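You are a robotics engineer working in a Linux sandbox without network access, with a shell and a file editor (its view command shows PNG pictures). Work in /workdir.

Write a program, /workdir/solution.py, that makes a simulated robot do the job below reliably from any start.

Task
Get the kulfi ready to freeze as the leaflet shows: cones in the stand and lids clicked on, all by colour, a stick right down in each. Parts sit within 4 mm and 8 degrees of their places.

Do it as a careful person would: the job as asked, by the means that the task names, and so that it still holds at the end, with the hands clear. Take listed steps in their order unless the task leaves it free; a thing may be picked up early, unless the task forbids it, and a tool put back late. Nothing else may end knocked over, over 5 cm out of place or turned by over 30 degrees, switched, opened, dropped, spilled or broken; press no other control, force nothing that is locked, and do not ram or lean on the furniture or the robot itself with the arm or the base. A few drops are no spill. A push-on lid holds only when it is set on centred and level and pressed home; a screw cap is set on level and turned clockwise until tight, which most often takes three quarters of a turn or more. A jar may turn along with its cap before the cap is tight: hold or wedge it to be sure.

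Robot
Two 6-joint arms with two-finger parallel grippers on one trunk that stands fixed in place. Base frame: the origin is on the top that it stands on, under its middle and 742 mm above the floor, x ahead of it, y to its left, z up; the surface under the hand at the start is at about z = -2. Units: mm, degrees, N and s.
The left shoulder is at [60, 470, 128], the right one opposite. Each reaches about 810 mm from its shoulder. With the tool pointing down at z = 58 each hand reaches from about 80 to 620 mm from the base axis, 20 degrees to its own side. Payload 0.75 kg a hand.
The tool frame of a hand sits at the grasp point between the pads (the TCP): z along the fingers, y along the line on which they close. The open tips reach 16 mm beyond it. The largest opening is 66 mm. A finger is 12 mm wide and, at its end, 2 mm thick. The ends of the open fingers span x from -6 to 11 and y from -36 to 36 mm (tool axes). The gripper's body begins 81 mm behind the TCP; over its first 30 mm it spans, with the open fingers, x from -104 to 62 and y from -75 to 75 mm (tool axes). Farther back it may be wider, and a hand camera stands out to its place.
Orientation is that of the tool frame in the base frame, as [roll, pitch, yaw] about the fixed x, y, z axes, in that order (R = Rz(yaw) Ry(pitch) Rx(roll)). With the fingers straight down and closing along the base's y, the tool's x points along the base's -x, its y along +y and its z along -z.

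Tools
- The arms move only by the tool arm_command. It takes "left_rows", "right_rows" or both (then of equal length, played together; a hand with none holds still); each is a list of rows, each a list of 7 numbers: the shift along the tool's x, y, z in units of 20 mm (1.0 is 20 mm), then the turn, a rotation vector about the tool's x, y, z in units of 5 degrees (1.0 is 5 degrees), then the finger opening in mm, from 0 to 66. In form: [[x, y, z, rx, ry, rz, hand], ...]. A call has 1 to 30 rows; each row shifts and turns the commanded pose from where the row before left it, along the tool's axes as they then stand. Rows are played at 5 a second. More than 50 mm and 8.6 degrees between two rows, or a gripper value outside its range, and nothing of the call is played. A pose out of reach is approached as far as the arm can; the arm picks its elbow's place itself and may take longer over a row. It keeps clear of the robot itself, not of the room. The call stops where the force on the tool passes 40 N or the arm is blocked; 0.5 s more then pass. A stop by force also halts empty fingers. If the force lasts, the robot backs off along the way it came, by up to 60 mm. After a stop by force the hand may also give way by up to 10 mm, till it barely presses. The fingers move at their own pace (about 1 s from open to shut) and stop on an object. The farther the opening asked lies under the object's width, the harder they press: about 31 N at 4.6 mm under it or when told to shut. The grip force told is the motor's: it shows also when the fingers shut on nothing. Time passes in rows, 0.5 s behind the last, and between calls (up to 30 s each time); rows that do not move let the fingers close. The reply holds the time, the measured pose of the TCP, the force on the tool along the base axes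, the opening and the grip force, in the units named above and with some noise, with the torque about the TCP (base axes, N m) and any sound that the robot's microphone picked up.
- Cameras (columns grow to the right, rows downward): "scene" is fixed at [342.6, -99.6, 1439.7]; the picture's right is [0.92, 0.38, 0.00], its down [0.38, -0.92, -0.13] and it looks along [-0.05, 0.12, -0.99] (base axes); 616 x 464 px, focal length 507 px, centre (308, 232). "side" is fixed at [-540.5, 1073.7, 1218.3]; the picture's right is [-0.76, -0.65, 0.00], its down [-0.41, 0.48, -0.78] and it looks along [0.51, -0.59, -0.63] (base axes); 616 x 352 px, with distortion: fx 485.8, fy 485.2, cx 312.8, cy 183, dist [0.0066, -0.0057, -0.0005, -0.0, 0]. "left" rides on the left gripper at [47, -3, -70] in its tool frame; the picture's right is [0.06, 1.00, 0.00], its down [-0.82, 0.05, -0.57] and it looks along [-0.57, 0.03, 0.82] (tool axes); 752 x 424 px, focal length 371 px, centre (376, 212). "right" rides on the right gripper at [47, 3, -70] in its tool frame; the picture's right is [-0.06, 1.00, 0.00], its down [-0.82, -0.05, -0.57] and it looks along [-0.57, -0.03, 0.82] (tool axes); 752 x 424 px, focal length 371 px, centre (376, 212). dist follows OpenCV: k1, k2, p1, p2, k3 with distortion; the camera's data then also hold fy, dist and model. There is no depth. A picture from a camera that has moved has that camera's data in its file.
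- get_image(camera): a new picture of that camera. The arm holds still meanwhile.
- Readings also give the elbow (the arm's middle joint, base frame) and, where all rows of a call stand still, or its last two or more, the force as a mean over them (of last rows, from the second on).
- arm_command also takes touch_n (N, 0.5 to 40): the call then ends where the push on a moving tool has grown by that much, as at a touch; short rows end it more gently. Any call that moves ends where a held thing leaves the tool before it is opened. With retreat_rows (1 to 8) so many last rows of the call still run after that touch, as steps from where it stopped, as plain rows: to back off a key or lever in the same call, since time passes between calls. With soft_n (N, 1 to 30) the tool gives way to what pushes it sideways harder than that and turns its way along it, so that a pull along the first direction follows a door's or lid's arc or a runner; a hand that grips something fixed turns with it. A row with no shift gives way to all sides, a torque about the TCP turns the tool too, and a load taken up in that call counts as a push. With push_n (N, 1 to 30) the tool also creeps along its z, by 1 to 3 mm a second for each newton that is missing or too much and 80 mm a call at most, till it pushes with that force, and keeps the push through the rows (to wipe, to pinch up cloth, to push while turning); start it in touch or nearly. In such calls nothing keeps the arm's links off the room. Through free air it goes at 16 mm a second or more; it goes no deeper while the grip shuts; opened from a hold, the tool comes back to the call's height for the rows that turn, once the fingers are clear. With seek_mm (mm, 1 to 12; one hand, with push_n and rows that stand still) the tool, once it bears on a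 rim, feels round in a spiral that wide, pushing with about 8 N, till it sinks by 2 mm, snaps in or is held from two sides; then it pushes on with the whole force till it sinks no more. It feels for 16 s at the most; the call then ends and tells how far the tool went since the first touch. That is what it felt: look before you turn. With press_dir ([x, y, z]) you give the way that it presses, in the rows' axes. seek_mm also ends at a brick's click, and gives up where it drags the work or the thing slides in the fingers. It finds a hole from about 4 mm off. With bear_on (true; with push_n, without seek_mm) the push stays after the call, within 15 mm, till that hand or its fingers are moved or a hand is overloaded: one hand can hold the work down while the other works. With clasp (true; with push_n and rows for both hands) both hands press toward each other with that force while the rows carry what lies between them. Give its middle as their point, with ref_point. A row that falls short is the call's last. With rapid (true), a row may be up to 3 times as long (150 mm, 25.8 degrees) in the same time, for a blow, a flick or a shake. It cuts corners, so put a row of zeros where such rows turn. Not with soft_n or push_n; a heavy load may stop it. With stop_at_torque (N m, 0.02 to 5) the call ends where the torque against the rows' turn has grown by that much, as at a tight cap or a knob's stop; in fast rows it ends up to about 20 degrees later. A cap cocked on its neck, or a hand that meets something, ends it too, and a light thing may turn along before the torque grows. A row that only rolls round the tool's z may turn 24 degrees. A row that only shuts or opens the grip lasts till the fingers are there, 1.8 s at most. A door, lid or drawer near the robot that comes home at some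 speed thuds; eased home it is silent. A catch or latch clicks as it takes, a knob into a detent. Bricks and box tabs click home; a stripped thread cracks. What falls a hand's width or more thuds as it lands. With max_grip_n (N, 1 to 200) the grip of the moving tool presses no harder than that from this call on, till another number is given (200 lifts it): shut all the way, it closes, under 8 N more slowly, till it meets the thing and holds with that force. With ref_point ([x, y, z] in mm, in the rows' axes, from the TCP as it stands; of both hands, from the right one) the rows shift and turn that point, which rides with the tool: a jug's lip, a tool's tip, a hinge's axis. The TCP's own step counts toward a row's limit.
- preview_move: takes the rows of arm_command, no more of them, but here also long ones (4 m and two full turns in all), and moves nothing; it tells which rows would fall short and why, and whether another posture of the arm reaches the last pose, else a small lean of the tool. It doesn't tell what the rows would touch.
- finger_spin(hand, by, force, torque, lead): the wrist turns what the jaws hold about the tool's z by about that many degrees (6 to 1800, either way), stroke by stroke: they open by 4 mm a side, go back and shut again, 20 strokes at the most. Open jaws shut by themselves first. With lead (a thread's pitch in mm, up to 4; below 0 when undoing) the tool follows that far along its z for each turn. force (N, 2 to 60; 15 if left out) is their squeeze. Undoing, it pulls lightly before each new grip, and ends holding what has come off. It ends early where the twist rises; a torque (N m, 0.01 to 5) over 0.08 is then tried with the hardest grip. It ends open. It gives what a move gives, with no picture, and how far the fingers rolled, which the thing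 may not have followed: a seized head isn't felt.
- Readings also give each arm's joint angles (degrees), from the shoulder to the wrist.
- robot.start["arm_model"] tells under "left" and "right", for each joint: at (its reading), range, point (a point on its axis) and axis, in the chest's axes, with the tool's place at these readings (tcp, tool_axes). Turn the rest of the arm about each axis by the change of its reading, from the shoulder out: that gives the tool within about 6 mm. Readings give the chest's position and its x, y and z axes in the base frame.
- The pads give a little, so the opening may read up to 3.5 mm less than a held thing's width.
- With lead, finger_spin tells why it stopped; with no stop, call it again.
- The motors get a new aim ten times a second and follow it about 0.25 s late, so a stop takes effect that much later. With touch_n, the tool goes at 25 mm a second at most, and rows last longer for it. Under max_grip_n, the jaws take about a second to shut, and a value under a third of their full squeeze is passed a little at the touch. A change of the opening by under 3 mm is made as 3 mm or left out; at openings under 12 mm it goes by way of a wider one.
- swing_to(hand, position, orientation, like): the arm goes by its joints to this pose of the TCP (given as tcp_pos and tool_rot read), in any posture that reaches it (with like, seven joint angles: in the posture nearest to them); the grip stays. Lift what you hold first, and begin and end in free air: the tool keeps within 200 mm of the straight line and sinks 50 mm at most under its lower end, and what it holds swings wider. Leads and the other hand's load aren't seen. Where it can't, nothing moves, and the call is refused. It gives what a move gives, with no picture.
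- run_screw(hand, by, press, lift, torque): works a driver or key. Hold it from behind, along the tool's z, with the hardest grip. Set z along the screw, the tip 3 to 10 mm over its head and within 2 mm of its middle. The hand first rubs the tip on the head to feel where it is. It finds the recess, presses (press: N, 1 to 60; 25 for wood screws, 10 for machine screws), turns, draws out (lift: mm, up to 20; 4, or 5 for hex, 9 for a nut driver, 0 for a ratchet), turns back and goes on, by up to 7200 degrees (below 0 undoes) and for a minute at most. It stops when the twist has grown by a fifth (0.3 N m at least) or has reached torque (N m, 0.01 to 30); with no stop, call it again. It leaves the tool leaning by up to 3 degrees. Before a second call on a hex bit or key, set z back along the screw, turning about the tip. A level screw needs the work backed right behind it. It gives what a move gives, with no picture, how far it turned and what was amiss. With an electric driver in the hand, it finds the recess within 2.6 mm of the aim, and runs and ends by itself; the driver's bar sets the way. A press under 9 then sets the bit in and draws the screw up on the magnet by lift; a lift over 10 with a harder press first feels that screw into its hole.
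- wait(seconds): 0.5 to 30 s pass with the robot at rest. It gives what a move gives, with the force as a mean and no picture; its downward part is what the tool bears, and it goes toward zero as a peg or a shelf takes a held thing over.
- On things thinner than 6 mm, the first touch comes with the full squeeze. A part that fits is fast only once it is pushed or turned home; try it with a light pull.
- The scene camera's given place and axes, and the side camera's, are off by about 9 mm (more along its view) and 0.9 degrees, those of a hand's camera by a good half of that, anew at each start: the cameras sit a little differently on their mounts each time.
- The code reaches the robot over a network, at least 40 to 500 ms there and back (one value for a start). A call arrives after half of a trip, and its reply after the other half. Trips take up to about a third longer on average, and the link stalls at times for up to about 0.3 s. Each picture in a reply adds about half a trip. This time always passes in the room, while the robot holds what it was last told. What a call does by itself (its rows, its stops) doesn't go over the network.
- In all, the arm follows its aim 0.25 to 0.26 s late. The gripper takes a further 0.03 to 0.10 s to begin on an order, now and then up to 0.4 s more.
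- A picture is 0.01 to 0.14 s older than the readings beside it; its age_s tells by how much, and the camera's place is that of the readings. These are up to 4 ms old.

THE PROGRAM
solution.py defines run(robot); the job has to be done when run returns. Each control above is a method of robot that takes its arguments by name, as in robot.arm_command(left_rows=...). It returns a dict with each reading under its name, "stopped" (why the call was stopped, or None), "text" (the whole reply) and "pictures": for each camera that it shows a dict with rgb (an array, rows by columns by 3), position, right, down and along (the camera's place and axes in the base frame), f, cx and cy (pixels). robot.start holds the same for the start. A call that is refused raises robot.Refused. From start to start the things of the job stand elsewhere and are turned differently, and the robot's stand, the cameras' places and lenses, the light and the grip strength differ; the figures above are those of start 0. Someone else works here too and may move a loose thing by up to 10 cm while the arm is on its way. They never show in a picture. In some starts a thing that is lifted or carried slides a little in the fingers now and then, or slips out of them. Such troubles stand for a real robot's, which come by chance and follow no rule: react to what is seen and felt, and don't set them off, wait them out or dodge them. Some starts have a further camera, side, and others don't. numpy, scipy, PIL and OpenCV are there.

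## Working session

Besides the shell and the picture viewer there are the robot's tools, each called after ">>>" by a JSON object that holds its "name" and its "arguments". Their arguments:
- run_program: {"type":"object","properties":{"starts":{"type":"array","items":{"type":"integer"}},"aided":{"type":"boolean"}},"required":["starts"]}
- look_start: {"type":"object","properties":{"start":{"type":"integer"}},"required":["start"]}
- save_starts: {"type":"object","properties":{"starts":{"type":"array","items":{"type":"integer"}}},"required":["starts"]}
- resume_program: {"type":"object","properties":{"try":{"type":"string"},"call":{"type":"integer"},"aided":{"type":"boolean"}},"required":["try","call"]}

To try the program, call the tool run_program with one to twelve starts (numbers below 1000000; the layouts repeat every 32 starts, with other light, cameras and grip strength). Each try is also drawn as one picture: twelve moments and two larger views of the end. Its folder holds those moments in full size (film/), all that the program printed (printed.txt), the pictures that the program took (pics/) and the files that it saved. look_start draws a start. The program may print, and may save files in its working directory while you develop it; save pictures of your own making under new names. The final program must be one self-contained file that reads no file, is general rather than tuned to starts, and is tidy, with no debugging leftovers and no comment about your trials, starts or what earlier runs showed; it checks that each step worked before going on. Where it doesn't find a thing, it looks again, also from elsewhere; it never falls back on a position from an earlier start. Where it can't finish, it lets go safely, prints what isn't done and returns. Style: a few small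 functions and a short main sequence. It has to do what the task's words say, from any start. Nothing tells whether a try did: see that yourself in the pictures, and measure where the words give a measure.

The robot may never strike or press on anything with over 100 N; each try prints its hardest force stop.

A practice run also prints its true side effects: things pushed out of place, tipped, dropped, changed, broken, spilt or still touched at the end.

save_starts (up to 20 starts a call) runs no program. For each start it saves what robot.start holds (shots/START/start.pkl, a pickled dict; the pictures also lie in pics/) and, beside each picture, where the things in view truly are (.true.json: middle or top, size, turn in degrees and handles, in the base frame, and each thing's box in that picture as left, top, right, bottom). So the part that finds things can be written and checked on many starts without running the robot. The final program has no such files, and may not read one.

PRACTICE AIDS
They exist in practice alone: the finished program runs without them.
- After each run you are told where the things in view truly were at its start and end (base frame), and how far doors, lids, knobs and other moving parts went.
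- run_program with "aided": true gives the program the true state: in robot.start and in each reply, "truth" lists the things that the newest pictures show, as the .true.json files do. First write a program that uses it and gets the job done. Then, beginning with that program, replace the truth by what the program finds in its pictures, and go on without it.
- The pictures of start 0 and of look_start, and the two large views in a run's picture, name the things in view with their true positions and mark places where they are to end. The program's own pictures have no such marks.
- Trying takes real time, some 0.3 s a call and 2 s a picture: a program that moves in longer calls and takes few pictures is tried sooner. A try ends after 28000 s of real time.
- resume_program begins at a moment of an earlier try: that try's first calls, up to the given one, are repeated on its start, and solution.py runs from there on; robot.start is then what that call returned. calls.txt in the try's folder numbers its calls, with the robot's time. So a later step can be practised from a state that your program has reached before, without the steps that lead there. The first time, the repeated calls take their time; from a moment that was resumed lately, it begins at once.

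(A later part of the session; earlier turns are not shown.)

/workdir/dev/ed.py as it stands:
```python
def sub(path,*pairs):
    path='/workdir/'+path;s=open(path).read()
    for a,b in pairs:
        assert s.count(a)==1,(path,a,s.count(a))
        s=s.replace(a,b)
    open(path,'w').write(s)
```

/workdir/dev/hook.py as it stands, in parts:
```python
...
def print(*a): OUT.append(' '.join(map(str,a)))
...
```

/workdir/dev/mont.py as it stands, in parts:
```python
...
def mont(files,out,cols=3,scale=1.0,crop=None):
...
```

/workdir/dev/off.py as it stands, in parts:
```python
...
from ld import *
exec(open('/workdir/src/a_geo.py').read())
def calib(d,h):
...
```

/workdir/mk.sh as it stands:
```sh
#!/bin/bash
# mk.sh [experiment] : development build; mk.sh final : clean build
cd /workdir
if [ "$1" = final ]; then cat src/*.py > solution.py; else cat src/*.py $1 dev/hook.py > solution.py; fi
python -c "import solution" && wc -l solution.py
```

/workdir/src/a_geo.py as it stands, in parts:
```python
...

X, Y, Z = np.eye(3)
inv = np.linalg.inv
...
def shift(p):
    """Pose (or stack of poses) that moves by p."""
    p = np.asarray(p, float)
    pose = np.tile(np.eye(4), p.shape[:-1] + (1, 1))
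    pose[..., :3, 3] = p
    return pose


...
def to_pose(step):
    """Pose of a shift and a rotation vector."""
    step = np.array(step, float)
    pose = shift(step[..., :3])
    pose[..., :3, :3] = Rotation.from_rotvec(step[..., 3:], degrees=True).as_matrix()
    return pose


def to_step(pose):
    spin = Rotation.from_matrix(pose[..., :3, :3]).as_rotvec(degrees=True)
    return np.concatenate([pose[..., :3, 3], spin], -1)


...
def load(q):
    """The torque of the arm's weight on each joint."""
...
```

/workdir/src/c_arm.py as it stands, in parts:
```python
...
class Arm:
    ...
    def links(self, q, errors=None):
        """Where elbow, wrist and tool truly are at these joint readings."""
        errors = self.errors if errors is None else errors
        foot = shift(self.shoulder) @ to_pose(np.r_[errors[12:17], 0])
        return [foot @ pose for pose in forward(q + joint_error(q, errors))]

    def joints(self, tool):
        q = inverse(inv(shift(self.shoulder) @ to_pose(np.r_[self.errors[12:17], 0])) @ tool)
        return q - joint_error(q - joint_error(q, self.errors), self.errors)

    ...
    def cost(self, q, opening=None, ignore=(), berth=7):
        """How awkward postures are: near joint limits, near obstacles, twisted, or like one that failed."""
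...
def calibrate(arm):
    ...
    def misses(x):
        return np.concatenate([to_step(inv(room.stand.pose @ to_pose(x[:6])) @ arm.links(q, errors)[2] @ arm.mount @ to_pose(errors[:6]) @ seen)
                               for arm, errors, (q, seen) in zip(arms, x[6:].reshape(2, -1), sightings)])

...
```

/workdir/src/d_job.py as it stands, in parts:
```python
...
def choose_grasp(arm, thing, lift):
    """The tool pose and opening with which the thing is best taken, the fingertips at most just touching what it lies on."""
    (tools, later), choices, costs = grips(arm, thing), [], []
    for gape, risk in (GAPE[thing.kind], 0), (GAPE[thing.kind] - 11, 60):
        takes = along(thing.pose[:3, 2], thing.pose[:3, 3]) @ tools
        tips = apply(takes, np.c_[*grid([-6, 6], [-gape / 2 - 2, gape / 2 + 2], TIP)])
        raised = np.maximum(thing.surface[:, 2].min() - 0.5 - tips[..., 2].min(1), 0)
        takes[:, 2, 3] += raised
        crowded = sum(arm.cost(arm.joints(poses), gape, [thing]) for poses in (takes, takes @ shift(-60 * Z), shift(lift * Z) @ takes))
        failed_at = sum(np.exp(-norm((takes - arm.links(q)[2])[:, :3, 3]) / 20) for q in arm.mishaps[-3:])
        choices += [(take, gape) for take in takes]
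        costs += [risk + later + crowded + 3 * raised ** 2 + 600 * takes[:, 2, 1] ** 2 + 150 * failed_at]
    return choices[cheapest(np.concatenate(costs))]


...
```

```bash
cd /workdir/dev && awk 'length>130{print FILENAME": "$0}' ../src/*.py; python - <<'E'
from ed import sub
sub('src/a_geo.py',("X, Y, Z = np.eye(3)","Z = np.array([0, 0, 1.0])"))
sub('src/c_arm.py',("""        return np.concatenate([to_step(inv(room.stand.pose @ to_pose(x[:6])) @ arm.links(q, errors)[2] @ arm.mount @ to_pose(errors[:6]) @ seen)
""","""        stand = room.stand.pose @ to_pose(x[:6])
        return np.concatenate([to_step(inv(stand) @ arm.links(q, errors)[2] @ arm.mount @ to_pose(errors[:6]) @ seen)
"""))
sub('src/d_job.py',("""        crowded = sum(arm.cost(arm.joints(poses), gape, [thing]) for poses in (takes, takes @ shift(-60 * Z), shift(lift * Z) @ takes))
""","""        stages = takes, takes @ shift(-60 * Z), shift(lift * Z) @ takes
        crowded = sum(arm.cost(arm.joints(poses), gape, [thing]) for poses in stages)
"""))
E
cd .. && ./mk.sh final && grep -n "#" solution.py | grep -v "# ------" | sed 's/.*#/#/' && md5sum solution.py
```

```text
../src/b_vis.py:     "cone": [(0, 0, 0), (12.4, 0, 1), (19.2, 60.5, 1), (20.1, 69.6, 1), (19.7, 85, 0), (19.4, 76.8, 1), (5.65, 76.8, 1), (3.6, 72, 0)],
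../src/b_vis.py:             ends = np.outer(r[i:i + 2], turn(2, heading(eye) + sign * np.degrees(np.arccos(cos)))[:3, 0]) + np.outer(z[i:i + 2], Z)
../src/b_vis.py:         x, y, z = local.T if shifts is None else np.float32(local).T[..., None] + np.float32(shifts @ self.camera[:3, :3]).T[:, None]
../src/c_arm.py:             spin, z = grid(np.arange(0, 360, 60 if radius > size else 360), np.linspace(size, height - size, int(height / 18) + 1))
../src/c_arm.py:         return View(reply["pictures"][self.hand], self.tool @ self.lens, [(arm.tool, arm.width) for arm in (self, self.other)], zoom)
../src/c_arm.py:         return np.concatenate([to_step(inv(room.stand.pose @ to_pose(x[:6])) @ arm.links(q, errors)[2] @ arm.mount @ to_pose(errors[:6]) @ seen)
../src/c_arm.py:     x = solve(lambda x: (misses(x) / [0.5, 0.5, 0.5, 0.25, 0.25, 0.12]).ravel(), np.r_[40, 40, 20, 0, 0, 8, ERROR_SIZE, ERROR_SIZE], 15)
../src/d_job.py:         crowded = sum(arm.cost(arm.joints(poses), gape, [thing]) for poses in (takes, takes @ shift(-60 * Z), shift(lift * Z) @ takes))
1102 solution.py
# how far short of its command each joint stops
# degrees for each N m of the arm's weight
# N m for each radian
# Expected size of an arm's errors: camera mount, joint zeros, footing, give under gravity.
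# round the outside of each turned part, from below: radius, height, whether a line shows there
# the share of its outline that the pictures bear out
# how much of its height is hidden in what it stands in
# how far a fit may shift a thing, and turn it about its own axes
# edge direction, as a doubled angle
# the cost of a posture that can't be taken
# heard: all replies during the present step
# postures in which the present step gave trouble; tries left with the present grip
# how thick tray and board are, and how deep the sticks stand in their sleeves
# the leans at which a loose part may lie, each with the step in which to try its heading
# those of them at which it needs no prop
# the middle of the grip and the fingertips lie so far beyond the TCP
# height of the grip on the part
# the hand's lean at which its camera sees the part best
# what each part is set in or on
# how far its foot goes down from the mouth of that base
# how high a part waits over the mouth, and how far the hand that sets it may lean
1c2cb10359fc2a3427172fc99864a9fb  solution.py
```

>>> {"name": "run_program", "arguments": {"starts": [1001,2026,3051,4076,5101,6126,7151,8176,9201,10226,11251,12276]}}

```text
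start 1001: the program ran to its end; ended at 1784 s after 789 calls; force stops 0; side effects: none; picture: runs/021_start1001/film.png
truly, at the start (base frame, mm): kulfi stand middle [339.0, 8.0, 21.0], turned -92.0 degrees; blue kulfi cone middle [483.0, 236.0, 10.0], turned 26.0 degrees; kulfi stick middle [264.0, -420.0, 71.0], turned -74.0 degrees; green kulfi cone middle [207.0, 387.0, 46.0], turned -116.0 degrees; kulfi stick middle [312.0, -406.0, 71.0], turned -74.0 degrees; orange kulfi cone middle [377.0, 223.0, 46.0], turned -102.0 degrees; kulfi stick middle [360.0, -393.0, 71.0], turned -74.0 degrees; pink kulfi cone middle [290.0, 265.0, 46.0], turned 26.0 degrees; kulfi stick middle [408.0, -379.0, 71.0], turned -74.0 degrees; brown kulfi cone middle [220.0, 255.0, 46.0], turned -102.0 degrees; kulfi stick middle [456.0, -365.0, 71.0], turned -74.0 degrees; blue kulfi lid middle [205.0, -295.0, 15.0], turned -48.0 degrees; green kulfi lid middle [383.0, -308.0, 15.0], turned -74.0 degrees; orange kulfi lid middle [419.0, -196.0, 15.0], turned -50.0 degrees; pink kulfi lid middle [296.0, -333.0, 15.0], turned -74.0 degrees; brown kulfi lid middle [304.0, -194.0, 13.0], turned 22.0 degrees
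truly, at the end (base frame, mm): kulfi stand middle [339.0, 8.0, 21.0], turned -92.0 degrees; blue kulfi cone middle [371.0, 86.0, 43.0], turned 115.0 degrees; kulfi stick middle [370.0, 8.0, 72.0], turned 104.0 degrees; green kulfi cone middle [370.0, 8.0, 43.0], turned -6.0 degrees; kulfi stick middle [370.0, 86.0, 72.0], turned 63.0 degrees; orange kulfi cone middle [367.0, -71.0, 43.0], turned 0.0 degrees; kulfi stick middle [305.0, 50.0, 72.0], turned -48.0 degrees; pink kulfi cone middle [305.0, 49.0, 43.0], turned 4.0 degrees; kulfi stick middle [302.0, -31.0, 72.0], turned 27.0 degrees; brown kulfi cone middle [302.0, -30.0, 43.0], turned 7.0 degrees; kulfi stick middle [368.0, -71.0, 72.0], turned -40.0 degrees; blue kulfi lid middle [371.0, 86.0, 84.0], turned 112.0 degrees; green kulfi lid middle [370.0, 8.0, 84.0], turned 118.0 degrees; orange kulfi lid middle [367.0, -71.0, 84.0], turned 19.0 degrees; pink kulfi lid middle [305.0, 49.0, 84.0], turned 79.0 degrees; brown kulfi lid middle [302.0, -30.0, 84.0], turned 6.0 degrees
fit_part: it isn't in its place yet
fit_part: it isn't in its place yet
fit_part: it has shifted in the hand
The kulfi is ready to freeze.

start 2026: the program ran to its end; ended at 1885 s after 805 calls; force stops 0; side effects: none; picture: runs/021_start2026/film.png
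truly, at the start (base frame, mm): kulfi stand middle [282.0, -46.0, 25.0], turned -81.0 degrees; blue kulfi cone middle [371.0, 338.0, 51.0], turned -91.0 degrees; kulfi stick middle [266.0, -395.0, 76.0], turned -84.0 degrees; green kulfi cone middle [110.0, 264.0, 15.0], turned -85.0 degrees; kulfi stick middle [316.0, -390.0, 76.0], turned -84.0 degrees; orange kulfi cone middle [388.0, 145.0, 15.0], turned -13.0 degrees; kulfi stick middle [366.0, -385.0, 76.0], turned -84.0 degrees; pink kulfi cone middle [290.0, 301.0, 51.0], turned -76.0 degrees; kulfi stick middle [415.0, -380.0, 76.0], turned -84.0 degrees; brown kulfi cone middle [241.0, 163.0, 51.0], turned -59.0 degrees; kulfi stick middle [465.0, -375.0, 76.0], turned -84.0 degrees; blue kulfi lid middle [188.0, -237.0, 14.0], turned -62.0 degrees; green kulfi lid middle [403.0, -305.0, 19.0], turned -84.0 degrees; orange kulfi lid middle [448.0, -161.0, 16.0], turned 9.0 degrees; pink kulfi lid middle [305.0, -334.0, 19.0], turned 96.0 degrees; brown kulfi lid middle [351.0, -235.0, 19.0], turned -84.0 degrees
truly, at the end (base frame, mm): kulfi stand middle [282.0, -46.0, 25.0], turned -81.0 degrees; blue kulfi cone middle [298.0, 36.0, 48.0], turned -131.0 degrees; kulfi stick middle [324.0, -119.0, 77.0], turned -178.0 degrees; green kulfi cone middle [311.0, -41.0, 48.0], turned -95.0 degrees; kulfi stick middle [311.0, -41.0, 77.0], turned -179.0 degrees; orange kulfi cone middle [324.0, -120.0, 48.0], turned 45.0 degrees; kulfi stick middle [298.0, 35.0, 77.0], turned 175.0 degrees; pink kulfi cone middle [241.0, -13.0, 48.0], turned -110.0 degrees; kulfi stick middle [253.0, -90.0, 77.0], turned -28.0 degrees; brown kulfi cone middle [252.0, -90.0, 48.0], turned -76.0 degrees; kulfi stick middle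 [241.0, -13.0, 77.0], turned -25.0 degrees; blue kulfi lid middle [298.0, 36.0, 88.0], turned -168.0 degrees; green kulfi lid middle [311.0, -41.0, 88.0], turned -51.0 degrees; orange kulfi lid middle [324.0, -120.0, 88.0], turned 37.0 degrees; pink kulfi lid middle [241.0, -13.0, 88.0], turned 111.0 degrees; brown kulfi lid middle [252.0, -90.0, 88.0], turned -60.0 degrees
fit_part: it isn't in its place yet
fit_part: it isn't in its place yet
fit_part: the pink lid isn't where it should be
fit_part: the pink lid isn't where it should be
The kulfi is ready to freeze.

start 3051: the program ran to its end; ended at 1595 s after 737 calls; force stops 0; side effects: none; picture: runs/021_start3051/film.png
truly, at the start (base frame, mm): kulfi stand middle [308.0, -58.0, 23.0], turned 2.0 degrees; blue kulfi cone middle [433.0, 329.0, 49.0], turned -43.0 degrees; kulfi stick middle [265.0, -405.0, 74.0], turned -85.0 degrees; green kulfi cone middle [128.0, 240.0, 13.0], turned -86.0 degrees; kulfi stick middle [314.0, -400.0, 74.0], turned -85.0 degrees; orange kulfi cone middle [413.0, 154.0, 49.0], turned -138.0 degrees; kulfi stick middle [364.0, -395.0, 74.0], turned -85.0 degrees; pink kulfi cone middle [311.0, 260.0, 49.0], turned -87.0 degrees; kulfi stick middle [414.0, -391.0, 74.0], turned -85.0 degrees; brown kulfi cone middle [236.0, 155.0, 49.0], turned -18.0 degrees; kulfi stick middle [464.0, -386.0, 74.0], turned -85.0 degrees; blue kulfi lid middle [223.0, -251.0, 17.0], turned 4.0 degrees; green kulfi lid middle [402.0, -316.0, 17.0], turned -85.0 degrees; orange kulfi lid middle [439.0, -237.0, 17.0], turned -85.0 degrees; pink kulfi lid middle [312.0, -325.0, 17.0], turned -85.0 degrees; brown kulfi lid middle [344.0, -185.0, 14.0], turned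 43.0 degrees
truly, at the end (base frame, mm): kulfi stand middle [308.0, -58.0, 23.0], turned 2.0 degrees; blue kulfi cone middle [229.0, -32.0, 46.0], turned -99.0 degrees; kulfi stick middle [385.0, -25.0, 75.0], turned 170.0 degrees; green kulfi cone middle [307.0, -27.0, 46.0], turned -89.0 degrees; kulfi stick middle [348.0, -92.0, 75.0], turned -172.0 degrees; orange kulfi cone middle [386.0, -25.0, 46.0], turned -148.0 degrees; kulfi stick middle [229.0, -33.0, 75.0], turned -24.0 degrees; pink kulfi cone middle [270.0, -95.0, 46.0], turned -114.0 degrees; kulfi stick middle [307.0, -27.0, 75.0], turned -37.0 degrees; brown kulfi cone middle [348.0, -92.0, 46.0], turned -10.0 degrees; kulfi stick middle [269.0, -96.0, 75.0], turned -135.0 degrees; blue kulfi lid middle [229.0, -32.0, 86.0], turned -60.0 degrees; green kulfi lid middle [307.0, -27.0, 86.0], turned 33.0 degrees; orange kulfi lid middle [386.0, -25.0, 86.0], turned -71.0 degrees; pink kulfi lid middle [270.0, -95.0, 86.0], turned -42.0 degrees; brown kulfi lid middle [348.0, -92.0, 86.0], turned 57.0 degrees
fit_part: it isn't in its place yet
fit_part: it has shifted in the hand
The kulfi is ready to freeze.

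start 4076: the program ran to its end; ended at 1821 s after 718 calls; force stops 0; side effects: none; picture: runs/021_start4076/film.png
truly, at the start (base frame, mm): kulfi stand middle [317.0, 13.0, 21.0], turned -92.0 degrees; blue kulfi cone middle [403.0, 332.0, 46.0], turned -131.0 degrees; kulfi stick middle [236.0, -377.0, 71.0], turned -88.0 degrees; green kulfi cone middle [206.0, 390.0, 46.0], turned -10.0 degrees; kulfi stick middle [286.0, -375.0, 71.0], turned -88.0 degrees; orange kulfi cone middle [397.0, 210.0, 46.0], turned 35.0 degrees; kulfi stick middle [336.0, -373.0, 71.0], turned -88.0 degrees; pink kulfi cone middle [298.0, 246.0, 46.0], turned -34.0 degrees; kulfi stick middle [386.0, -372.0, 71.0], turned -88.0 degrees; brown kulfi cone middle [142.0, 150.0, 36.0], turned 135.0 degrees; kulfi stick middle [436.0, -370.0, 71.0], turned -88.0 degrees; blue kulfi lid middle [184.0, -275.0, 12.0], turned 31.0 degrees; green kulfi lid middle [380.0, -316.0, 15.0], turned -103.0 degrees; orange kulfi lid middle [427.0, -201.0, 15.0], turned -137.0 degrees; pink kulfi lid middle [289.0, -300.0, 15.0], turned -88.0 degrees; brown kulfi lid middle [331.0, -174.0, 15.0], turned 19.0 degrees
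truly, at the end (base frame, mm): kulfi stand middle [317.0, 13.0, 21.0], turned -92.0 degrees; blue kulfi cone middle [350.0, 89.0, 43.0], turned -152.0 degrees; kulfi stick middle [281.0, -24.0, 72.0], turned 165.0 degrees; green kulfi cone middle [347.0, 12.0, 43.0], turned -160.0 degrees; kulfi stick middle [347.0, 11.0, 72.0], turned 174.0 degrees; orange kulfi cone middle [345.0, -66.0, 43.0], turned 14.0 degrees; kulfi stick middle [349.0, 89.0, 72.0], turned 66.0 degrees; kulfi stick middle [346.0, -65.0, 72.0], turned -50.0 degrees; brown kulfi cone middle [281.0, -25.0, 43.0], turned 152.0 degrees; kulfi stick middle [283.0, 53.0, 72.0], turned -34.0 degrees; blue kulfi lid middle [350.0, 89.0, 84.0], turned -114.0 degrees; green kulfi lid middle [347.0, 12.0, 84.0], turned 105.0 degrees; orange kulfi lid middle [345.0, -66.0, 84.0], turned -82.0 degrees; pink kulfi lid middle [283.0, 53.0, 84.0], turned 74.0 degrees; brown kulfi lid middle [281.0, -25.0, 84.0], turned -31.0 degrees; lid board middle [334.0, -298.0, 15.0], turned -88.0 degrees
The kulfi is ready to freeze.

start 5101: the program ran to its end; ended at 1907 s after 766 calls; force stops 0; side effects: none; picture: runs/021_start5101/film.png
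truly, at the start (base frame, mm): kulfi stand middle [282.0, -43.0, 18.0], turned -43.0 degrees; blue kulfi cone middle [404.0, 414.0, 7.0], turned 180.0 degrees; kulfi stick middle [220.0, -424.0, 68.0], turned -92.0 degrees; green kulfi cone middle [159.0, 338.0, 33.0], turned 117.0 degrees; kulfi stick middle [270.0, -426.0, 68.0], turned -92.0 degrees; orange kulfi cone middle [412.0, 134.0, 43.0], turned -86.0 degrees; kulfi stick middle [320.0, -428.0, 68.0], turned -92.0 degrees; pink kulfi cone middle [321.0, 259.0, 43.0], turned -96.0 degrees; kulfi stick middle [370.0, -430.0, 68.0], turned -92.0 degrees; brown kulfi cone middle [210.0, 234.0, 43.0], turned 47.0 degrees; blue kulfi lid middle [208.0, -301.0, 12.0], turned -17.0 degrees; green kulfi lid middle [368.0, -355.0, 12.0], turned -92.0 degrees; orange kulfi lid middle [416.0, -282.0, 12.0], turned -92.0 degrees; pink kulfi lid middle [278.0, -352.0, 12.0], turned -92.0 degrees; brown kulfi lid middle [321.0, -267.0, 12.0], turned 26.0 degrees; filling board middle [320.0, 254.0, 7.0], turned -96.0 degrees
truly, at the end (base frame, mm): kulfi stand middle [282.0, -43.0, 18.0], turned -43.0 degrees; blue kulfi cone middle [245.0, 33.0, 40.0], turned -28.0 degrees; kulfi stick middle [286.0, -96.0, 69.0], turned -150.0 degrees; green kulfi cone middle [301.0, -21.0, 40.0], turned -124.0 degrees; kulfi stick middle [301.0, -21.0, 69.0], turned -170.0 degrees; orange kulfi cone middle [359.0, -75.0, 40.0], turned -111.0 degrees; kulfi stick middle [244.0, 32.0, 69.0], turned -44.0 degrees; pink kulfi cone middle [230.0, -43.0, 40.0], turned -135.0 degrees; kulfi stick middle [230.0, -42.0, 69.0], turned -23.0 degrees; brown kulfi cone middle [286.0, -95.0, 40.0], turned 164.0 degrees; kulfi stick middle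 [359.0, -75.0, 69.0], turned -47.0 degrees; blue kulfi lid middle [245.0, 33.0, 81.0], turned -90.0 degrees; green kulfi lid middle [301.0, -21.0, 81.0], turned 172.0 degrees; orange kulfi lid middle [359.0, -75.0, 81.0], turned -98.0 degrees; pink kulfi lid middle [230.0, -43.0, 81.0], turned -28.0 degrees; brown kulfi lid middle [286.0, -95.0, 81.0], turned 45.0 degrees
fit_part: it isn't in its place yet
fit_part: the pink lid isn't where it should be
fit_part: the pink lid isn't where it should be
The kulfi is ready to freeze.

start 6126: the program ran to its end; ended at 1672 s after 773 calls; force stops 0; side effects: none; picture: runs/021_start6126/film.png
truly, at the start (base frame, mm): kulfi stand middle [390.0, -42.0, 23.0], turned -85.0 degrees; blue kulfi cone middle [434.0, 388.0, 48.0], turned -53.0 degrees; kulfi stick middle [291.0, -395.0, 73.0], turned -86.0 degrees; green kulfi cone middle [203.0, 288.0, 48.0], turned -51.0 degrees; kulfi stick middle [341.0, -391.0, 73.0], turned -86.0 degrees; orange kulfi cone middle [520.0, 262.0, 13.0], turned 117.0 degrees; kulfi stick middle [391.0, -387.0, 73.0], turned -86.0 degrees; pink kulfi cone middle [335.0, 265.0, 48.0], turned -84.0 degrees; kulfi stick middle [441.0, -384.0, 73.0], turned -86.0 degrees; brown kulfi cone middle [222.0, 193.0, 48.0], turned 147.0 degrees; kulfi stick middle [491.0, -380.0, 73.0], turned -86.0 degrees; blue kulfi lid middle [251.0, -292.0, 17.0], turned 114.0 degrees; green kulfi lid middle [430.0, -309.0, 17.0], turned -86.0 degrees; orange kulfi lid middle [469.0, -231.0, 17.0], turned -86.0 degrees; pink kulfi lid middle [340.0, -316.0, 17.0], turned -86.0 degrees; brown kulfi lid middle [380.0, -238.0, 17.0], turned -86.0 degrees
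truly, at the end (base frame, mm): kulfi stand middle [390.0, -42.0, 23.0], turned -85.0 degrees; blue kulfi cone middle [413.0, 39.0, 45.0], turned -94.0 degrees; kulfi stick middle [427.0, -119.0, 74.0], turned 60.0 degrees; green kulfi cone middle [420.0, -40.0, 45.0], turned -171.0 degrees; kulfi stick middle [357.0, -84.0, 74.0], turned 81.0 degrees; orange kulfi cone middle [427.0, -119.0, 45.0], turned -164.0 degrees; kulfi stick middle [352.0, -7.0, 74.0], turned -45.0 degrees; pink kulfi cone middle [352.0, -7.0, 45.0], turned -104.0 degrees; kulfi stick middle [413.0, 40.0, 74.0], turned 45.0 degrees; brown kulfi cone middle [357.0, -84.0, 45.0], turned -81.0 degrees; kulfi stick middle [419.0, -40.0, 74.0], turned -51.0 degrees; blue kulfi lid middle [413.0, 39.0, 86.0], turned -86.0 degrees; green kulfi lid middle [420.0, -40.0, 86.0], turned 37.0 degrees; orange kulfi lid middle [427.0, -119.0, 86.0], turned -129.0 degrees; pink kulfi lid middle [352.0, -7.0, 86.0], turned 68.0 degrees; brown kulfi lid middle [357.0, -84.0, 86.0], turned -131.0 degrees
fit_part: it isn't in its place yet
fit_part: it isn't in its place yet
The kulfi is ready to freeze.

start 7151: the program ran to its end; ended at 1496 s after 695 calls; force stops 0; side effects: none; picture: runs/021_start7151/film.png
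truly, at the start (base frame, mm): kulfi stand middle [321.0, -49.0, 19.0], turned -91.0 degrees; blue kulfi cone middle [426.0, 309.0, 44.0], turned -31.0 degrees; kulfi stick middle [281.0, -410.0, 69.0], turned -90.0 degrees; green kulfi cone middle [223.0, 342.0, 44.0], turned 71.0 degrees; kulfi stick middle [331.0, -410.0, 69.0], turned -90.0 degrees; orange kulfi cone middle [445.0, 245.0, 44.0], turned -113.0 degrees; kulfi stick middle [381.0, -409.0, 69.0], turned -90.0 degrees; pink kulfi cone middle [334.0, 254.0, 44.0], turned -79.0 degrees; kulfi stick middle [431.0, -409.0, 69.0], turned -90.0 degrees; brown kulfi cone middle [285.0, 130.0, 44.0], turned 98.0 degrees; kulfi stick middle [481.0, -408.0, 69.0], turned -90.0 degrees; blue kulfi lid middle [231.0, -317.0, 10.0], turned -137.0 degrees; green kulfi lid middle [422.0, -351.0, 13.0], turned 34.0 degrees; orange kulfi lid middle [471.0, -197.0, 10.0], turned 117.0 degrees; pink kulfi lid middle [336.0, -335.0, 13.0], turned -90.0 degrees; brown kulfi lid middle [379.0, -226.0, 13.0], turned 56.0 degrees
truly, at the end (base frame, mm): kulfi stand middle [321.0, -49.0, 19.0], turned -91.0 degrees; blue kulfi cone middle [352.0, 28.0, 41.0], turned -52.0 degrees; kulfi stick middle [348.0, -128.0, 70.0], turned -166.0 degrees; green kulfi cone middle [352.0, -49.0, 41.0], turned -92.0 degrees; kulfi stick middle [285.0, -87.0, 70.0], turned -170.0 degrees; orange kulfi cone middle [348.0, -127.0, 41.0], turned 124.0 degrees; kulfi stick middle [287.0, -10.0, 70.0], turned -39.0 degrees; pink kulfi cone middle [287.0, -11.0, 41.0], turned -103.0 degrees; kulfi stick middle [353.0, -49.0, 70.0], turned -43.0 degrees; brown kulfi cone middle [285.0, -87.0, 41.0], turned 94.0 degrees; kulfi stick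 middle [353.0, 29.0, 70.0], turned -39.0 degrees; blue kulfi lid middle [352.0, 28.0, 82.0], turned 116.0 degrees; green kulfi lid middle [352.0, -49.0, 82.0], turned -60.0 degrees; orange kulfi lid middle [348.0, -127.0, 82.0], turned 147.0 degrees; pink kulfi lid middle [287.0, -11.0, 82.0], turned 69.0 degrees; brown kulfi lid middle [285.0, -87.0, 82.0], turned 58.0 degrees
The kulfi is ready to freeze.

start 8176: the program ran to its end; ended at 1857 s after 711 calls; force stops 0; side effects: none; picture: runs/021_start8176/film.png
truly, at the start (base frame, mm): kulfi stand middle [268.0, -12.0, 25.0], turned -102.0 degrees; blue kulfi cone middle [424.0, 295.0, 51.0], turned 171.0 degrees; kulfi stick middle [223.0, -383.0, 76.0], turned -90.0 degrees; green kulfi cone middle [169.0, 331.0, 51.0], turned 124.0 degrees; kulfi stick middle [273.0, -383.0, 76.0], turned -90.0 degrees; orange kulfi cone middle [395.0, 189.0, 51.0], turned -158.0 degrees; kulfi stick middle [323.0, -383.0, 76.0], turned -90.0 degrees; pink kulfi cone middle [277.0, 250.0, 51.0], turned 16.0 degrees; kulfi stick middle [373.0, -384.0, 76.0], turned -90.0 degrees; brown kulfi cone middle [208.0, 177.0, 51.0], turned 105.0 degrees; kulfi stick middle [423.0, -384.0, 76.0], turned -90.0 degrees; blue kulfi lid middle [209.0, -228.0, 20.0], turned 67.0 degrees; green kulfi lid middle [368.0, -309.0, 20.0], turned -90.0 degrees; orange kulfi lid middle [446.0, -289.0, 20.0], turned 100.0 degrees; pink kulfi lid middle [278.0, -308.0, 20.0], turned -90.0 degrees; brown kulfi lid middle [324.0, -233.0, 20.0], turned -90.0 degrees
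truly, at the end (base frame, mm): kulfi stand middle [268.0, -12.0, 25.0], turned -102.0 degrees; blue kulfi cone middle [313.0, 58.0, 48.0], turned 128.0 degrees; kulfi stick middle [281.0, -95.0, 77.0], turned 177.0 degrees; green kulfi cone middle [297.0, -19.0, 48.0], turned -118.0 degrees; kulfi stick middle [297.0, -20.0, 77.0], turned 166.0 degrees; orange kulfi cone middle [281.0, -96.0, 48.0], turned 180.0 degrees; kulfi stick middle [242.0, 34.0, 77.0], turned 105.0 degrees; pink kulfi cone middle [242.0, 35.0, 48.0], turned -4.0 degrees; kulfi stick middle [313.0, 58.0, 77.0], turned 66.0 degrees; brown kulfi cone middle [226.0, -42.0, 48.0], turned 96.0 degrees; kulfi stick middle [226.0, -42.0, 77.0], turned -30.0 degrees; blue kulfi lid middle [313.0, 58.0, 88.0], turned -99.0 degrees; green kulfi lid middle [297.0, -19.0, 88.0], turned 158.0 degrees; orange kulfi lid middle [281.0, -96.0, 88.0], turned 130.0 degrees; pink kulfi lid middle [242.0, 35.0, 88.0], turned 56.0 degrees; brown kulfi lid middle [226.0, -42.0, 88.0], turned 48.0 degrees
The kulfi is ready to freeze.

start 9201: the program ran to its end; ended at 1806 s after 809 calls; force stops 1, the hardest at 40 N; side effects: none; picture: runs/021_start9201/film.png
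truly, at the start (base frame, mm): kulfi stand middle [361.0, -42.0, 27.0], turned -12.0 degrees; blue kulfi cone middle [401.0, 318.0, 52.0], turned -86.0 degrees; kulfi stick middle [305.0, -404.0, 77.0], turned -83.0 degrees; green kulfi cone middle [133.0, 256.0, 42.0], turned 12.0 degrees; kulfi stick middle [355.0, -398.0, 77.0], turned -83.0 degrees; orange kulfi cone middle [473.0, 83.0, 17.0], turned 11.0 degrees; kulfi stick middle [404.0, -392.0, 77.0], turned -83.0 degrees; pink kulfi cone middle [350.0, 200.0, 52.0], turned -92.0 degrees; kulfi stick middle [454.0, -386.0, 77.0], turned -83.0 degrees; brown kulfi cone middle [170.0, 88.0, 42.0], turned -42.0 degrees; kulfi stick middle [504.0, -380.0, 77.0], turned -83.0 degrees; blue kulfi lid middle [192.0, -257.0, 11.0], turned 158.0 degrees; green kulfi lid middle [436.0, -338.0, 21.0], turned 156.0 degrees; orange kulfi lid middle [495.0, -215.0, 21.0], turned 123.0 degrees; pink kulfi lid middle [351.0, -323.0, 21.0], turned -83.0 degrees; brown kulfi lid middle [386.0, -243.0, 21.0], turned -83.0 degrees
truly, at the end (base frame, mm): kulfi stand middle [361.0, -42.0, 27.0], turned -12.0 degrees; blue kulfi cone middle [291.0, 3.0, 49.0], turned -122.0 degrees; kulfi stick middle [444.0, -29.0, 78.0], turned 152.0 degrees; green kulfi cone middle [367.0, -13.0, 49.0], turned -87.0 degrees; kulfi stick middle [368.0, -12.0, 78.0], turned -165.0 degrees; orange kulfi cone middle [444.0, -30.0, 49.0], turned 136.0 degrees; kulfi stick middle [290.0, 2.0, 78.0], turned -29.0 degrees; pink kulfi cone middle [316.0, -68.0, 49.0], turned -122.0 degrees; kulfi stick middle [316.0, -68.0, 78.0], turned -38.0 degrees; brown kulfi cone middle [392.0, -83.0, 49.0], turned 82.0 degrees; kulfi stick middle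 [392.0, -83.0, 78.0], turned -43.0 degrees; blue kulfi lid middle [291.0, 3.0, 90.0], turned 73.0 degrees; green kulfi lid middle [367.0, -13.0, 90.0], turned 13.0 degrees; orange kulfi lid middle [444.0, -30.0, 90.0], turned 151.0 degrees; pink kulfi lid middle [316.0, -68.0, 90.0], turned 140.0 degrees; brown kulfi lid middle [392.0, -83.0, 90.0], turned -152.0 degrees
fit_part: it isn't in its place yet
fit_part: it isn't in its place yet
fit_part: the orange lid isn't where it should be
fit_part: the orange lid isn't where it should be
fit_part: the right arm fell short: stopped in row 8 (right hand): the force on the tool passed its limit at 40 N (the readings are from after the stop); the commanded pose is now the measured one
fit_part: it has shifted in the hand
The kulfi is ready to freeze.

start 10226: the program ran to its end; ended at 1683 s after 771 calls; force stops 0; side effects: none; picture: runs/021_start10226/film.png
truly, at the start (base frame, mm): kulfi stand middle [325.0, -59.0, 25.0], turned -29.0 degrees; blue kulfi cone middle [542.0, 276.0, 50.0], turned -100.0 degrees; kulfi stick middle [229.0, -389.0, 75.0], turned -96.0 degrees; green kulfi cone middle [283.0, 303.0, 50.0], turned 151.0 degrees; kulfi stick middle [279.0, -394.0, 75.0], turned -96.0 degrees; orange kulfi cone middle [500.0, 114.0, 50.0], turned 102.0 degrees; kulfi stick middle [329.0, -399.0, 75.0], turned -96.0 degrees; pink kulfi cone middle [394.0, 232.0, 50.0], turned -102.0 degrees; kulfi stick middle [379.0, -405.0, 75.0], turned -96.0 degrees; brown kulfi cone middle [212.0, 248.0, 14.0], turned -133.0 degrees; kulfi stick middle [428.0, -410.0, 75.0], turned -96.0 degrees; blue kulfi lid middle [215.0, -258.0, 19.0], turned -23.0 degrees; green kulfi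 lid middle [379.0, -355.0, 19.0], turned 173.0 degrees; orange kulfi lid middle [456.0, -313.0, 19.0], turned -35.0 degrees; pink kulfi lid middle [292.0, -320.0, 19.0], turned -96.0 degrees; brown kulfi lid middle [345.0, -250.0, 19.0], turned -96.0 degrees
truly, at the end (base frame, mm): kulfi stand middle [325.0, -59.0, 25.0], turned -29.0 degrees; blue kulfi cone middle [270.0, 4.0, 47.0], turned -150.0 degrees; kulfi stick middle [406.0, -72.0, 76.0], turned -169.0 degrees; green kulfi cone middle [340.0, -33.0, 47.0], turned 127.0 degrees; kulfi stick middle [341.0, -32.0, 76.0], turned 161.0 degrees; orange kulfi cone middle [407.0, -71.0, 47.0], turned 43.0 degrees; kulfi stick middle [273.0, -72.0, 76.0], turned -178.0 degrees; pink kulfi cone middle [273.0, -72.0, 47.0], turned -137.0 degrees; kulfi stick middle [270.0, 4.0, 76.0], turned -31.0 degrees; brown kulfi cone middle [343.0, -107.0, 47.0], turned 8.0 degrees; kulfi stick middle [344.0, -107.0, 76.0], turned -52.0 degrees; blue kulfi lid middle [270.0, 4.0, 88.0], turned -141.0 degrees; green kulfi lid middle [340.0, -33.0, 88.0], turned 66.0 degrees; orange kulfi lid middle [407.0, -71.0, 88.0], turned 130.0 degrees; pink kulfi lid middle [273.0, -72.0, 88.0], turned -79.0 degrees; brown kulfi lid middle [343.0, -107.0, 88.0], turned -77.0 degrees
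fit_part: it isn't in its place yet
fit_part: it isn't in its place yet
The kulfi is ready to freeze.

start 11251: the program ran to its end; ended at 1868 s after 865 calls; force stops 1, the hardest at 44 N; side effects: none; picture: runs/021_start11251/film.png
truly, at the start (base frame, mm): kulfi stand middle [296.0, -85.0, 25.0], turned 155.0 degrees; blue kulfi cone middle [500.0, 405.0, 15.0], turned 132.0 degrees; kulfi stick middle [229.0, -431.0, 75.0], turned -89.0 degrees; green kulfi cone middle [230.0, 265.0, 50.0], turned 58.0 degrees; kulfi stick middle [279.0, -431.0, 75.0], turned -89.0 degrees; orange kulfi cone middle [423.0, 38.0, 15.0], turned 0.0 degrees; kulfi stick middle [329.0, -431.0, 75.0], turned -89.0 degrees; pink kulfi cone middle [365.0, 208.0, 50.0], turned -86.0 degrees; kulfi stick middle [379.0, -430.0, 75.0], turned -89.0 degrees; brown kulfi cone middle [291.0, 92.0, 50.0], turned 50.0 degrees; kulfi stick middle [429.0, -430.0, 75.0], turned -89.0 degrees; blue kulfi lid middle [190.0, -327.0, 19.0], turned -76.0 degrees; green kulfi lid middle [373.0, -355.0, 19.0], turned -89.0 degrees; orange kulfi lid middle [442.0, -254.0, 19.0], turned -122.0 degrees; pink kulfi lid middle [283.0, -356.0, 19.0], turned -89.0 degrees; brown kulfi lid middle [327.0, -281.0, 19.0], turned -89.0 degrees
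truly, at the end (base frame, mm): kulfi stand middle [296.0, -85.0, 25.0], turned 155.0 degrees; blue kulfi cone middle [355.0, -144.0, 47.0], turned -57.0 degrees; kulfi stick middle [212.0, -80.0, 76.0], turned -131.0 degrees; green kulfi cone middle [283.0, -111.0, 47.0], turned 158.0 degrees; kulfi stick middle [275.0, -38.0, 76.0], turned -163.0 degrees; orange kulfi cone middle [212.0, -80.0, 47.0], turned 150.0 degrees; kulfi stick middle [355.0, -145.0, 76.0], turned -157.0 degrees; pink kulfi cone middle [346.0, -69.0, 47.0], turned -100.0 degrees; kulfi stick middle [283.0, -111.0, 76.0], turned -141.0 degrees; brown kulfi cone middle [275.0, -38.0, 47.0], turned 37.0 degrees; kulfi stick middle [346.0, -70.0, 76.0], turned -161.0 degrees; blue kulfi lid middle [355.0, -144.0, 88.0], turned -148.0 degrees; green kulfi lid middle [283.0, -111.0, 88.0], turned 125.0 degrees; orange kulfi lid middle [212.0, -80.0, 88.0], turned 7.0 degrees; pink kulfi lid middle [346.0, -69.0, 88.0], turned -170.0 degrees; brown kulfi lid middle [275.0, -38.0, 88.0], turned -107.0 degrees
fit_part: it isn't in its place yet
fit_part: it isn't in its place yet
fit_part: it isn't in its place yet
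fit_part: the orange cone isn't where it should be
fit_part: the orange cone isn't where it should be
fit_part: the orange cone isn't where it should be
fit_part: the orange cone isn't where it should be
fit_part: the left arm fell short: stopped in row 6 (left hand): the force on the tool passed its limit at 44 N (the readings are from after the stop); the commanded pose is now the measured one
fit_part: it isn't in its place yet
The kulfi is ready to freeze.

start 12276: the program ran to its end; ended at 1789 s after 734 calls; force stops 1, the hardest at 40 N; side effects: none; picture: runs/021_start12276/film.png
truly, at the start (base frame, mm): kulfi stand middle [325.0, -88.0, 23.0], turned -113.0 degrees; blue kulfi cone middle [415.0, 371.0, 13.0], turned -162.0 degrees; kulfi stick middle [245.0, -461.0, 74.0], turned -86.0 degrees; green kulfi cone middle [188.0, 243.0, 39.0], turned -16.0 degrees; kulfi stick middle [294.0, -458.0, 74.0], turned -86.0 degrees; orange kulfi cone middle [455.0, 92.0, 49.0], turned 68.0 degrees; kulfi stick middle [344.0, -454.0, 74.0], turned -86.0 degrees; pink kulfi cone middle [327.0, 188.0, 49.0], turned 168.0 degrees; kulfi stick middle [394.0, -451.0, 74.0], turned -86.0 degrees; brown kulfi cone middle [180.0, 141.0, 39.0], turned -73.0 degrees; kulfi stick middle [444.0, -448.0, 74.0], turned -86.0 degrees; blue kulfi lid middle [245.0, -311.0, 17.0], turned -86.0 degrees; green kulfi lid middle [384.0, -377.0, 17.0], turned -86.0 degrees; orange kulfi lid middle [492.0, -351.0, 14.0], turned -106.0 degrees; pink kulfi lid middle [295.0, -382.0, 17.0], turned -86.0 degrees; brown kulfi lid middle [335.0, -305.0, 17.0], turned -86.0 degrees
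truly, at the end (base frame, mm): kulfi stand middle [325.0, -88.0, 23.0], turned -113.0 degrees; blue kulfi cone middle [383.0, -28.0, 46.0], turned 26.0 degrees; kulfi stick middle [323.0, -171.0, 75.0], turned 103.0 degrees; green kulfi cone middle [353.0, -101.0, 46.0], turned -166.0 degrees; kulfi stick middle [384.0, -28.0, 75.0], turned -35.0 degrees; orange kulfi cone middle [322.0, -171.0, 46.0], turned -16.0 degrees; kulfi stick middle [309.0, -39.0, 75.0], turned -29.0 degrees; pink kulfi cone middle [308.0, -39.0, 46.0], turned 142.0 degrees; kulfi stick middle [278.0, -111.0, 75.0], turned -20.0 degrees; brown kulfi cone middle [277.0, -110.0, 46.0], turned 151.0 degrees; kulfi stick middle [353.0, -101.0, 75.0], turned -41.0 degrees; blue kulfi lid middle [383.0, -28.0, 86.0], turned 66.0 degrees; green kulfi lid middle [353.0, -101.0, 86.0], turned -67.0 degrees; orange kulfi lid middle [322.0, -171.0, 86.0], turned -16.0 degrees; pink kulfi lid middle [308.0, -39.0, 86.0], turned 53.0 degrees; brown kulfi lid middle [277.0, -110.0, 86.0], turned -82.0 degrees
fit_part: it isn't in its place yet
fit_part: the right arm fell short: stopped in row 8 (right hand): the force on the tool passed its limit at 40 N (the readings are from after the stop); the commanded pose is now the measured one
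The kulfi is ready to freeze.
```

```bash
cd /workdir/runs && for s in 9201 11251 12276; do echo == $s; grep -n -i -B2 -A2 "stopp" 021_start$s/calls.txt | cut -c1-210; done; head -3 021_start11251/calls.txt | cut -c1-200; ls 021_start4076/pics | tail -4; ls 021_start11251/pics | grep -v json | wc -l; cat ../dev/mont.py
```

```text
== 9201
== 11251
== 12276
1 2.6 s arm_command
2 7.6 s arm_command
3 7.6 s get_image
774_right.json
774_right.png
776_right.json
776_right.png
222
import sys,cv2,numpy as np
def mont(files,out,cols=3,scale=1.0,crop=None):
    ims=[cv2.imread(f) if isinstance(f,str) else f for f in files]
    if crop: ims=[i[crop[1]:crop[3],crop[0]:crop[2]] for i in ims]
    ims=[cv2.resize(i,None,fx=scale,fy=scale,interpolation=cv2.INTER_CUBIC if scale>1 else cv2.INTER_AREA) for i in ims]
    h=max(i.shape[0] for i in ims);w=max(i.shape[1] for i in ims)
    rows=(len(ims)+cols-1)//cols
    M=np.zeros((rows*h,cols*w,3),np.uint8)
    for k,i in enumerate(ims):
        M[k//cols*h:k//cols*h+i.shape[0],k%cols*w:k%cols*w+i.shape[1]]=i
    cv2.imwrite(out,M)
if __name__=='__main__':
    mont(sys.argv[4:],sys.argv[1],int(sys.argv[2]),float(sys.argv[3]))
```

```bash
cd /workdir/runs && python - <<'E'
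import json,glob,numpy as np,os
for f in sorted(glob.glob('021_start11251/pics/*.json'))[70:128]:
    j=json.load(open(f));p=np.array(j['position'])
    print(os.path.basename(f)[:5],p.round().astype(int).tolist(),end='; ')
E
python - <<'E'
import sys,glob;sys.path.insert(0,'/workdir/dev')
from mont import mont
mont(sorted(glob.glob('/workdir/runs/021_start4076/pics/*.png'))[-2:],'/tmp/m.png',2,0.8)
E
```

```text
180_r [466, -464, 330]; 182_r [512, -474, 352]; 184_r [515, -459, 328]; 186_r [418, -465, 327]; 188_r [368, -465, 330]; 192_l [359, 450, 204]; 195_l [548, 581, 207]; 197_l [601, 507, 102]; 210_l [-90, 248, 255]; 212_l [96, 118, 255]; 223_l [196, 175, 259]; 225_l [-34, 149, 263]; 227_l [186, 219, 132]; 235_l [359, 152, 198]; 237_l [147, 11, 201]; 239_l [310, -67, 169]; 254_r [438, -283, 230]; 256_r [448, -79, 275]; 260_l [261, 427, 269]; 262_l [393, 239, 266]; 265_l [340, 290, 174]; 272_l [322, 91, 221]; 274_l [136, -3, 222]; 276_l [253, -39, 190]; 295_r [307, -248, 244]; 297_r [139, -125, 251]; 300_l [413, 170, 206]; 303_l [252, 9, 206]; 305_l [433, 78, 141]; 317_l [160, 241, 210]; 320_l [-60, 295, 209]; 329_l [103, 298, 206]; 331_l [200, 93, 180]; 334_l [-104, 148, 94]; 347_l [262, 376, 236]; 349_l [185, 138, 258]; 360_l [-73, 210, 231]; 362_l [157, 124, 252]; 364_l [48, 207, 184]; 371_l [284, 70, 234]; 373_l [270, 67, 236]; 375_l [197, -12, 204]; 384_l [171, 79, 237]; 386_l [162, 69, 234]; 388_l [155, -38, 205]; 396_l [209, 81, 237]; 398_l [197, 88, 236]; 400_l [246, -17, 205]; 408_l [109, 30, 237]; 411_l [110, 30, 236]; 413_l [141, -73, 205]; 436_l [151, 298, 259]; 438_l [210, 75, 258]; 447_l [153, 299, 258]; 449_l [-72, 234, 264]; 451_l [75, 249, 183]; 459_l [257, 83, 234]; 461_l [244, 77, 234]; 
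```

View /tmp/m.png

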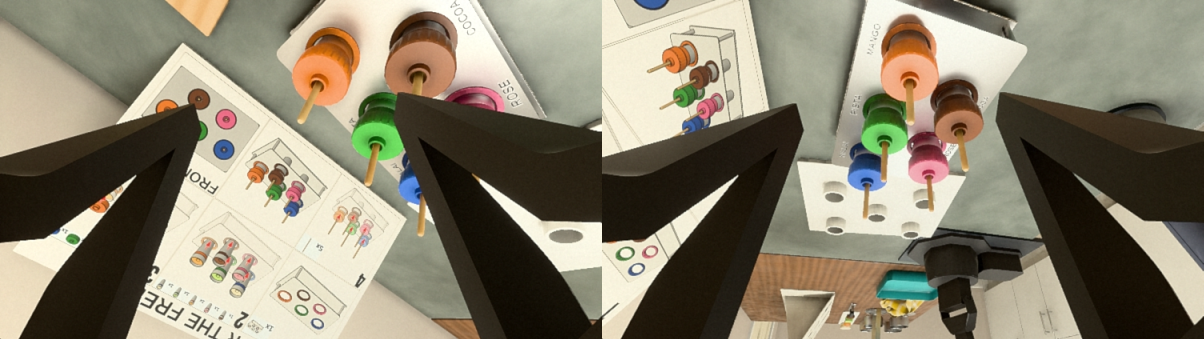

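```bash
cd /workdir/runs/021_start11251/pics && python /workdir/dev/mont.py /tmp/m.png 3 0.6 360_left.png 364_left.png 375_left.png 400_left.png 436_left.png 46[2-5]_left.png
```

```text
(no output)
```

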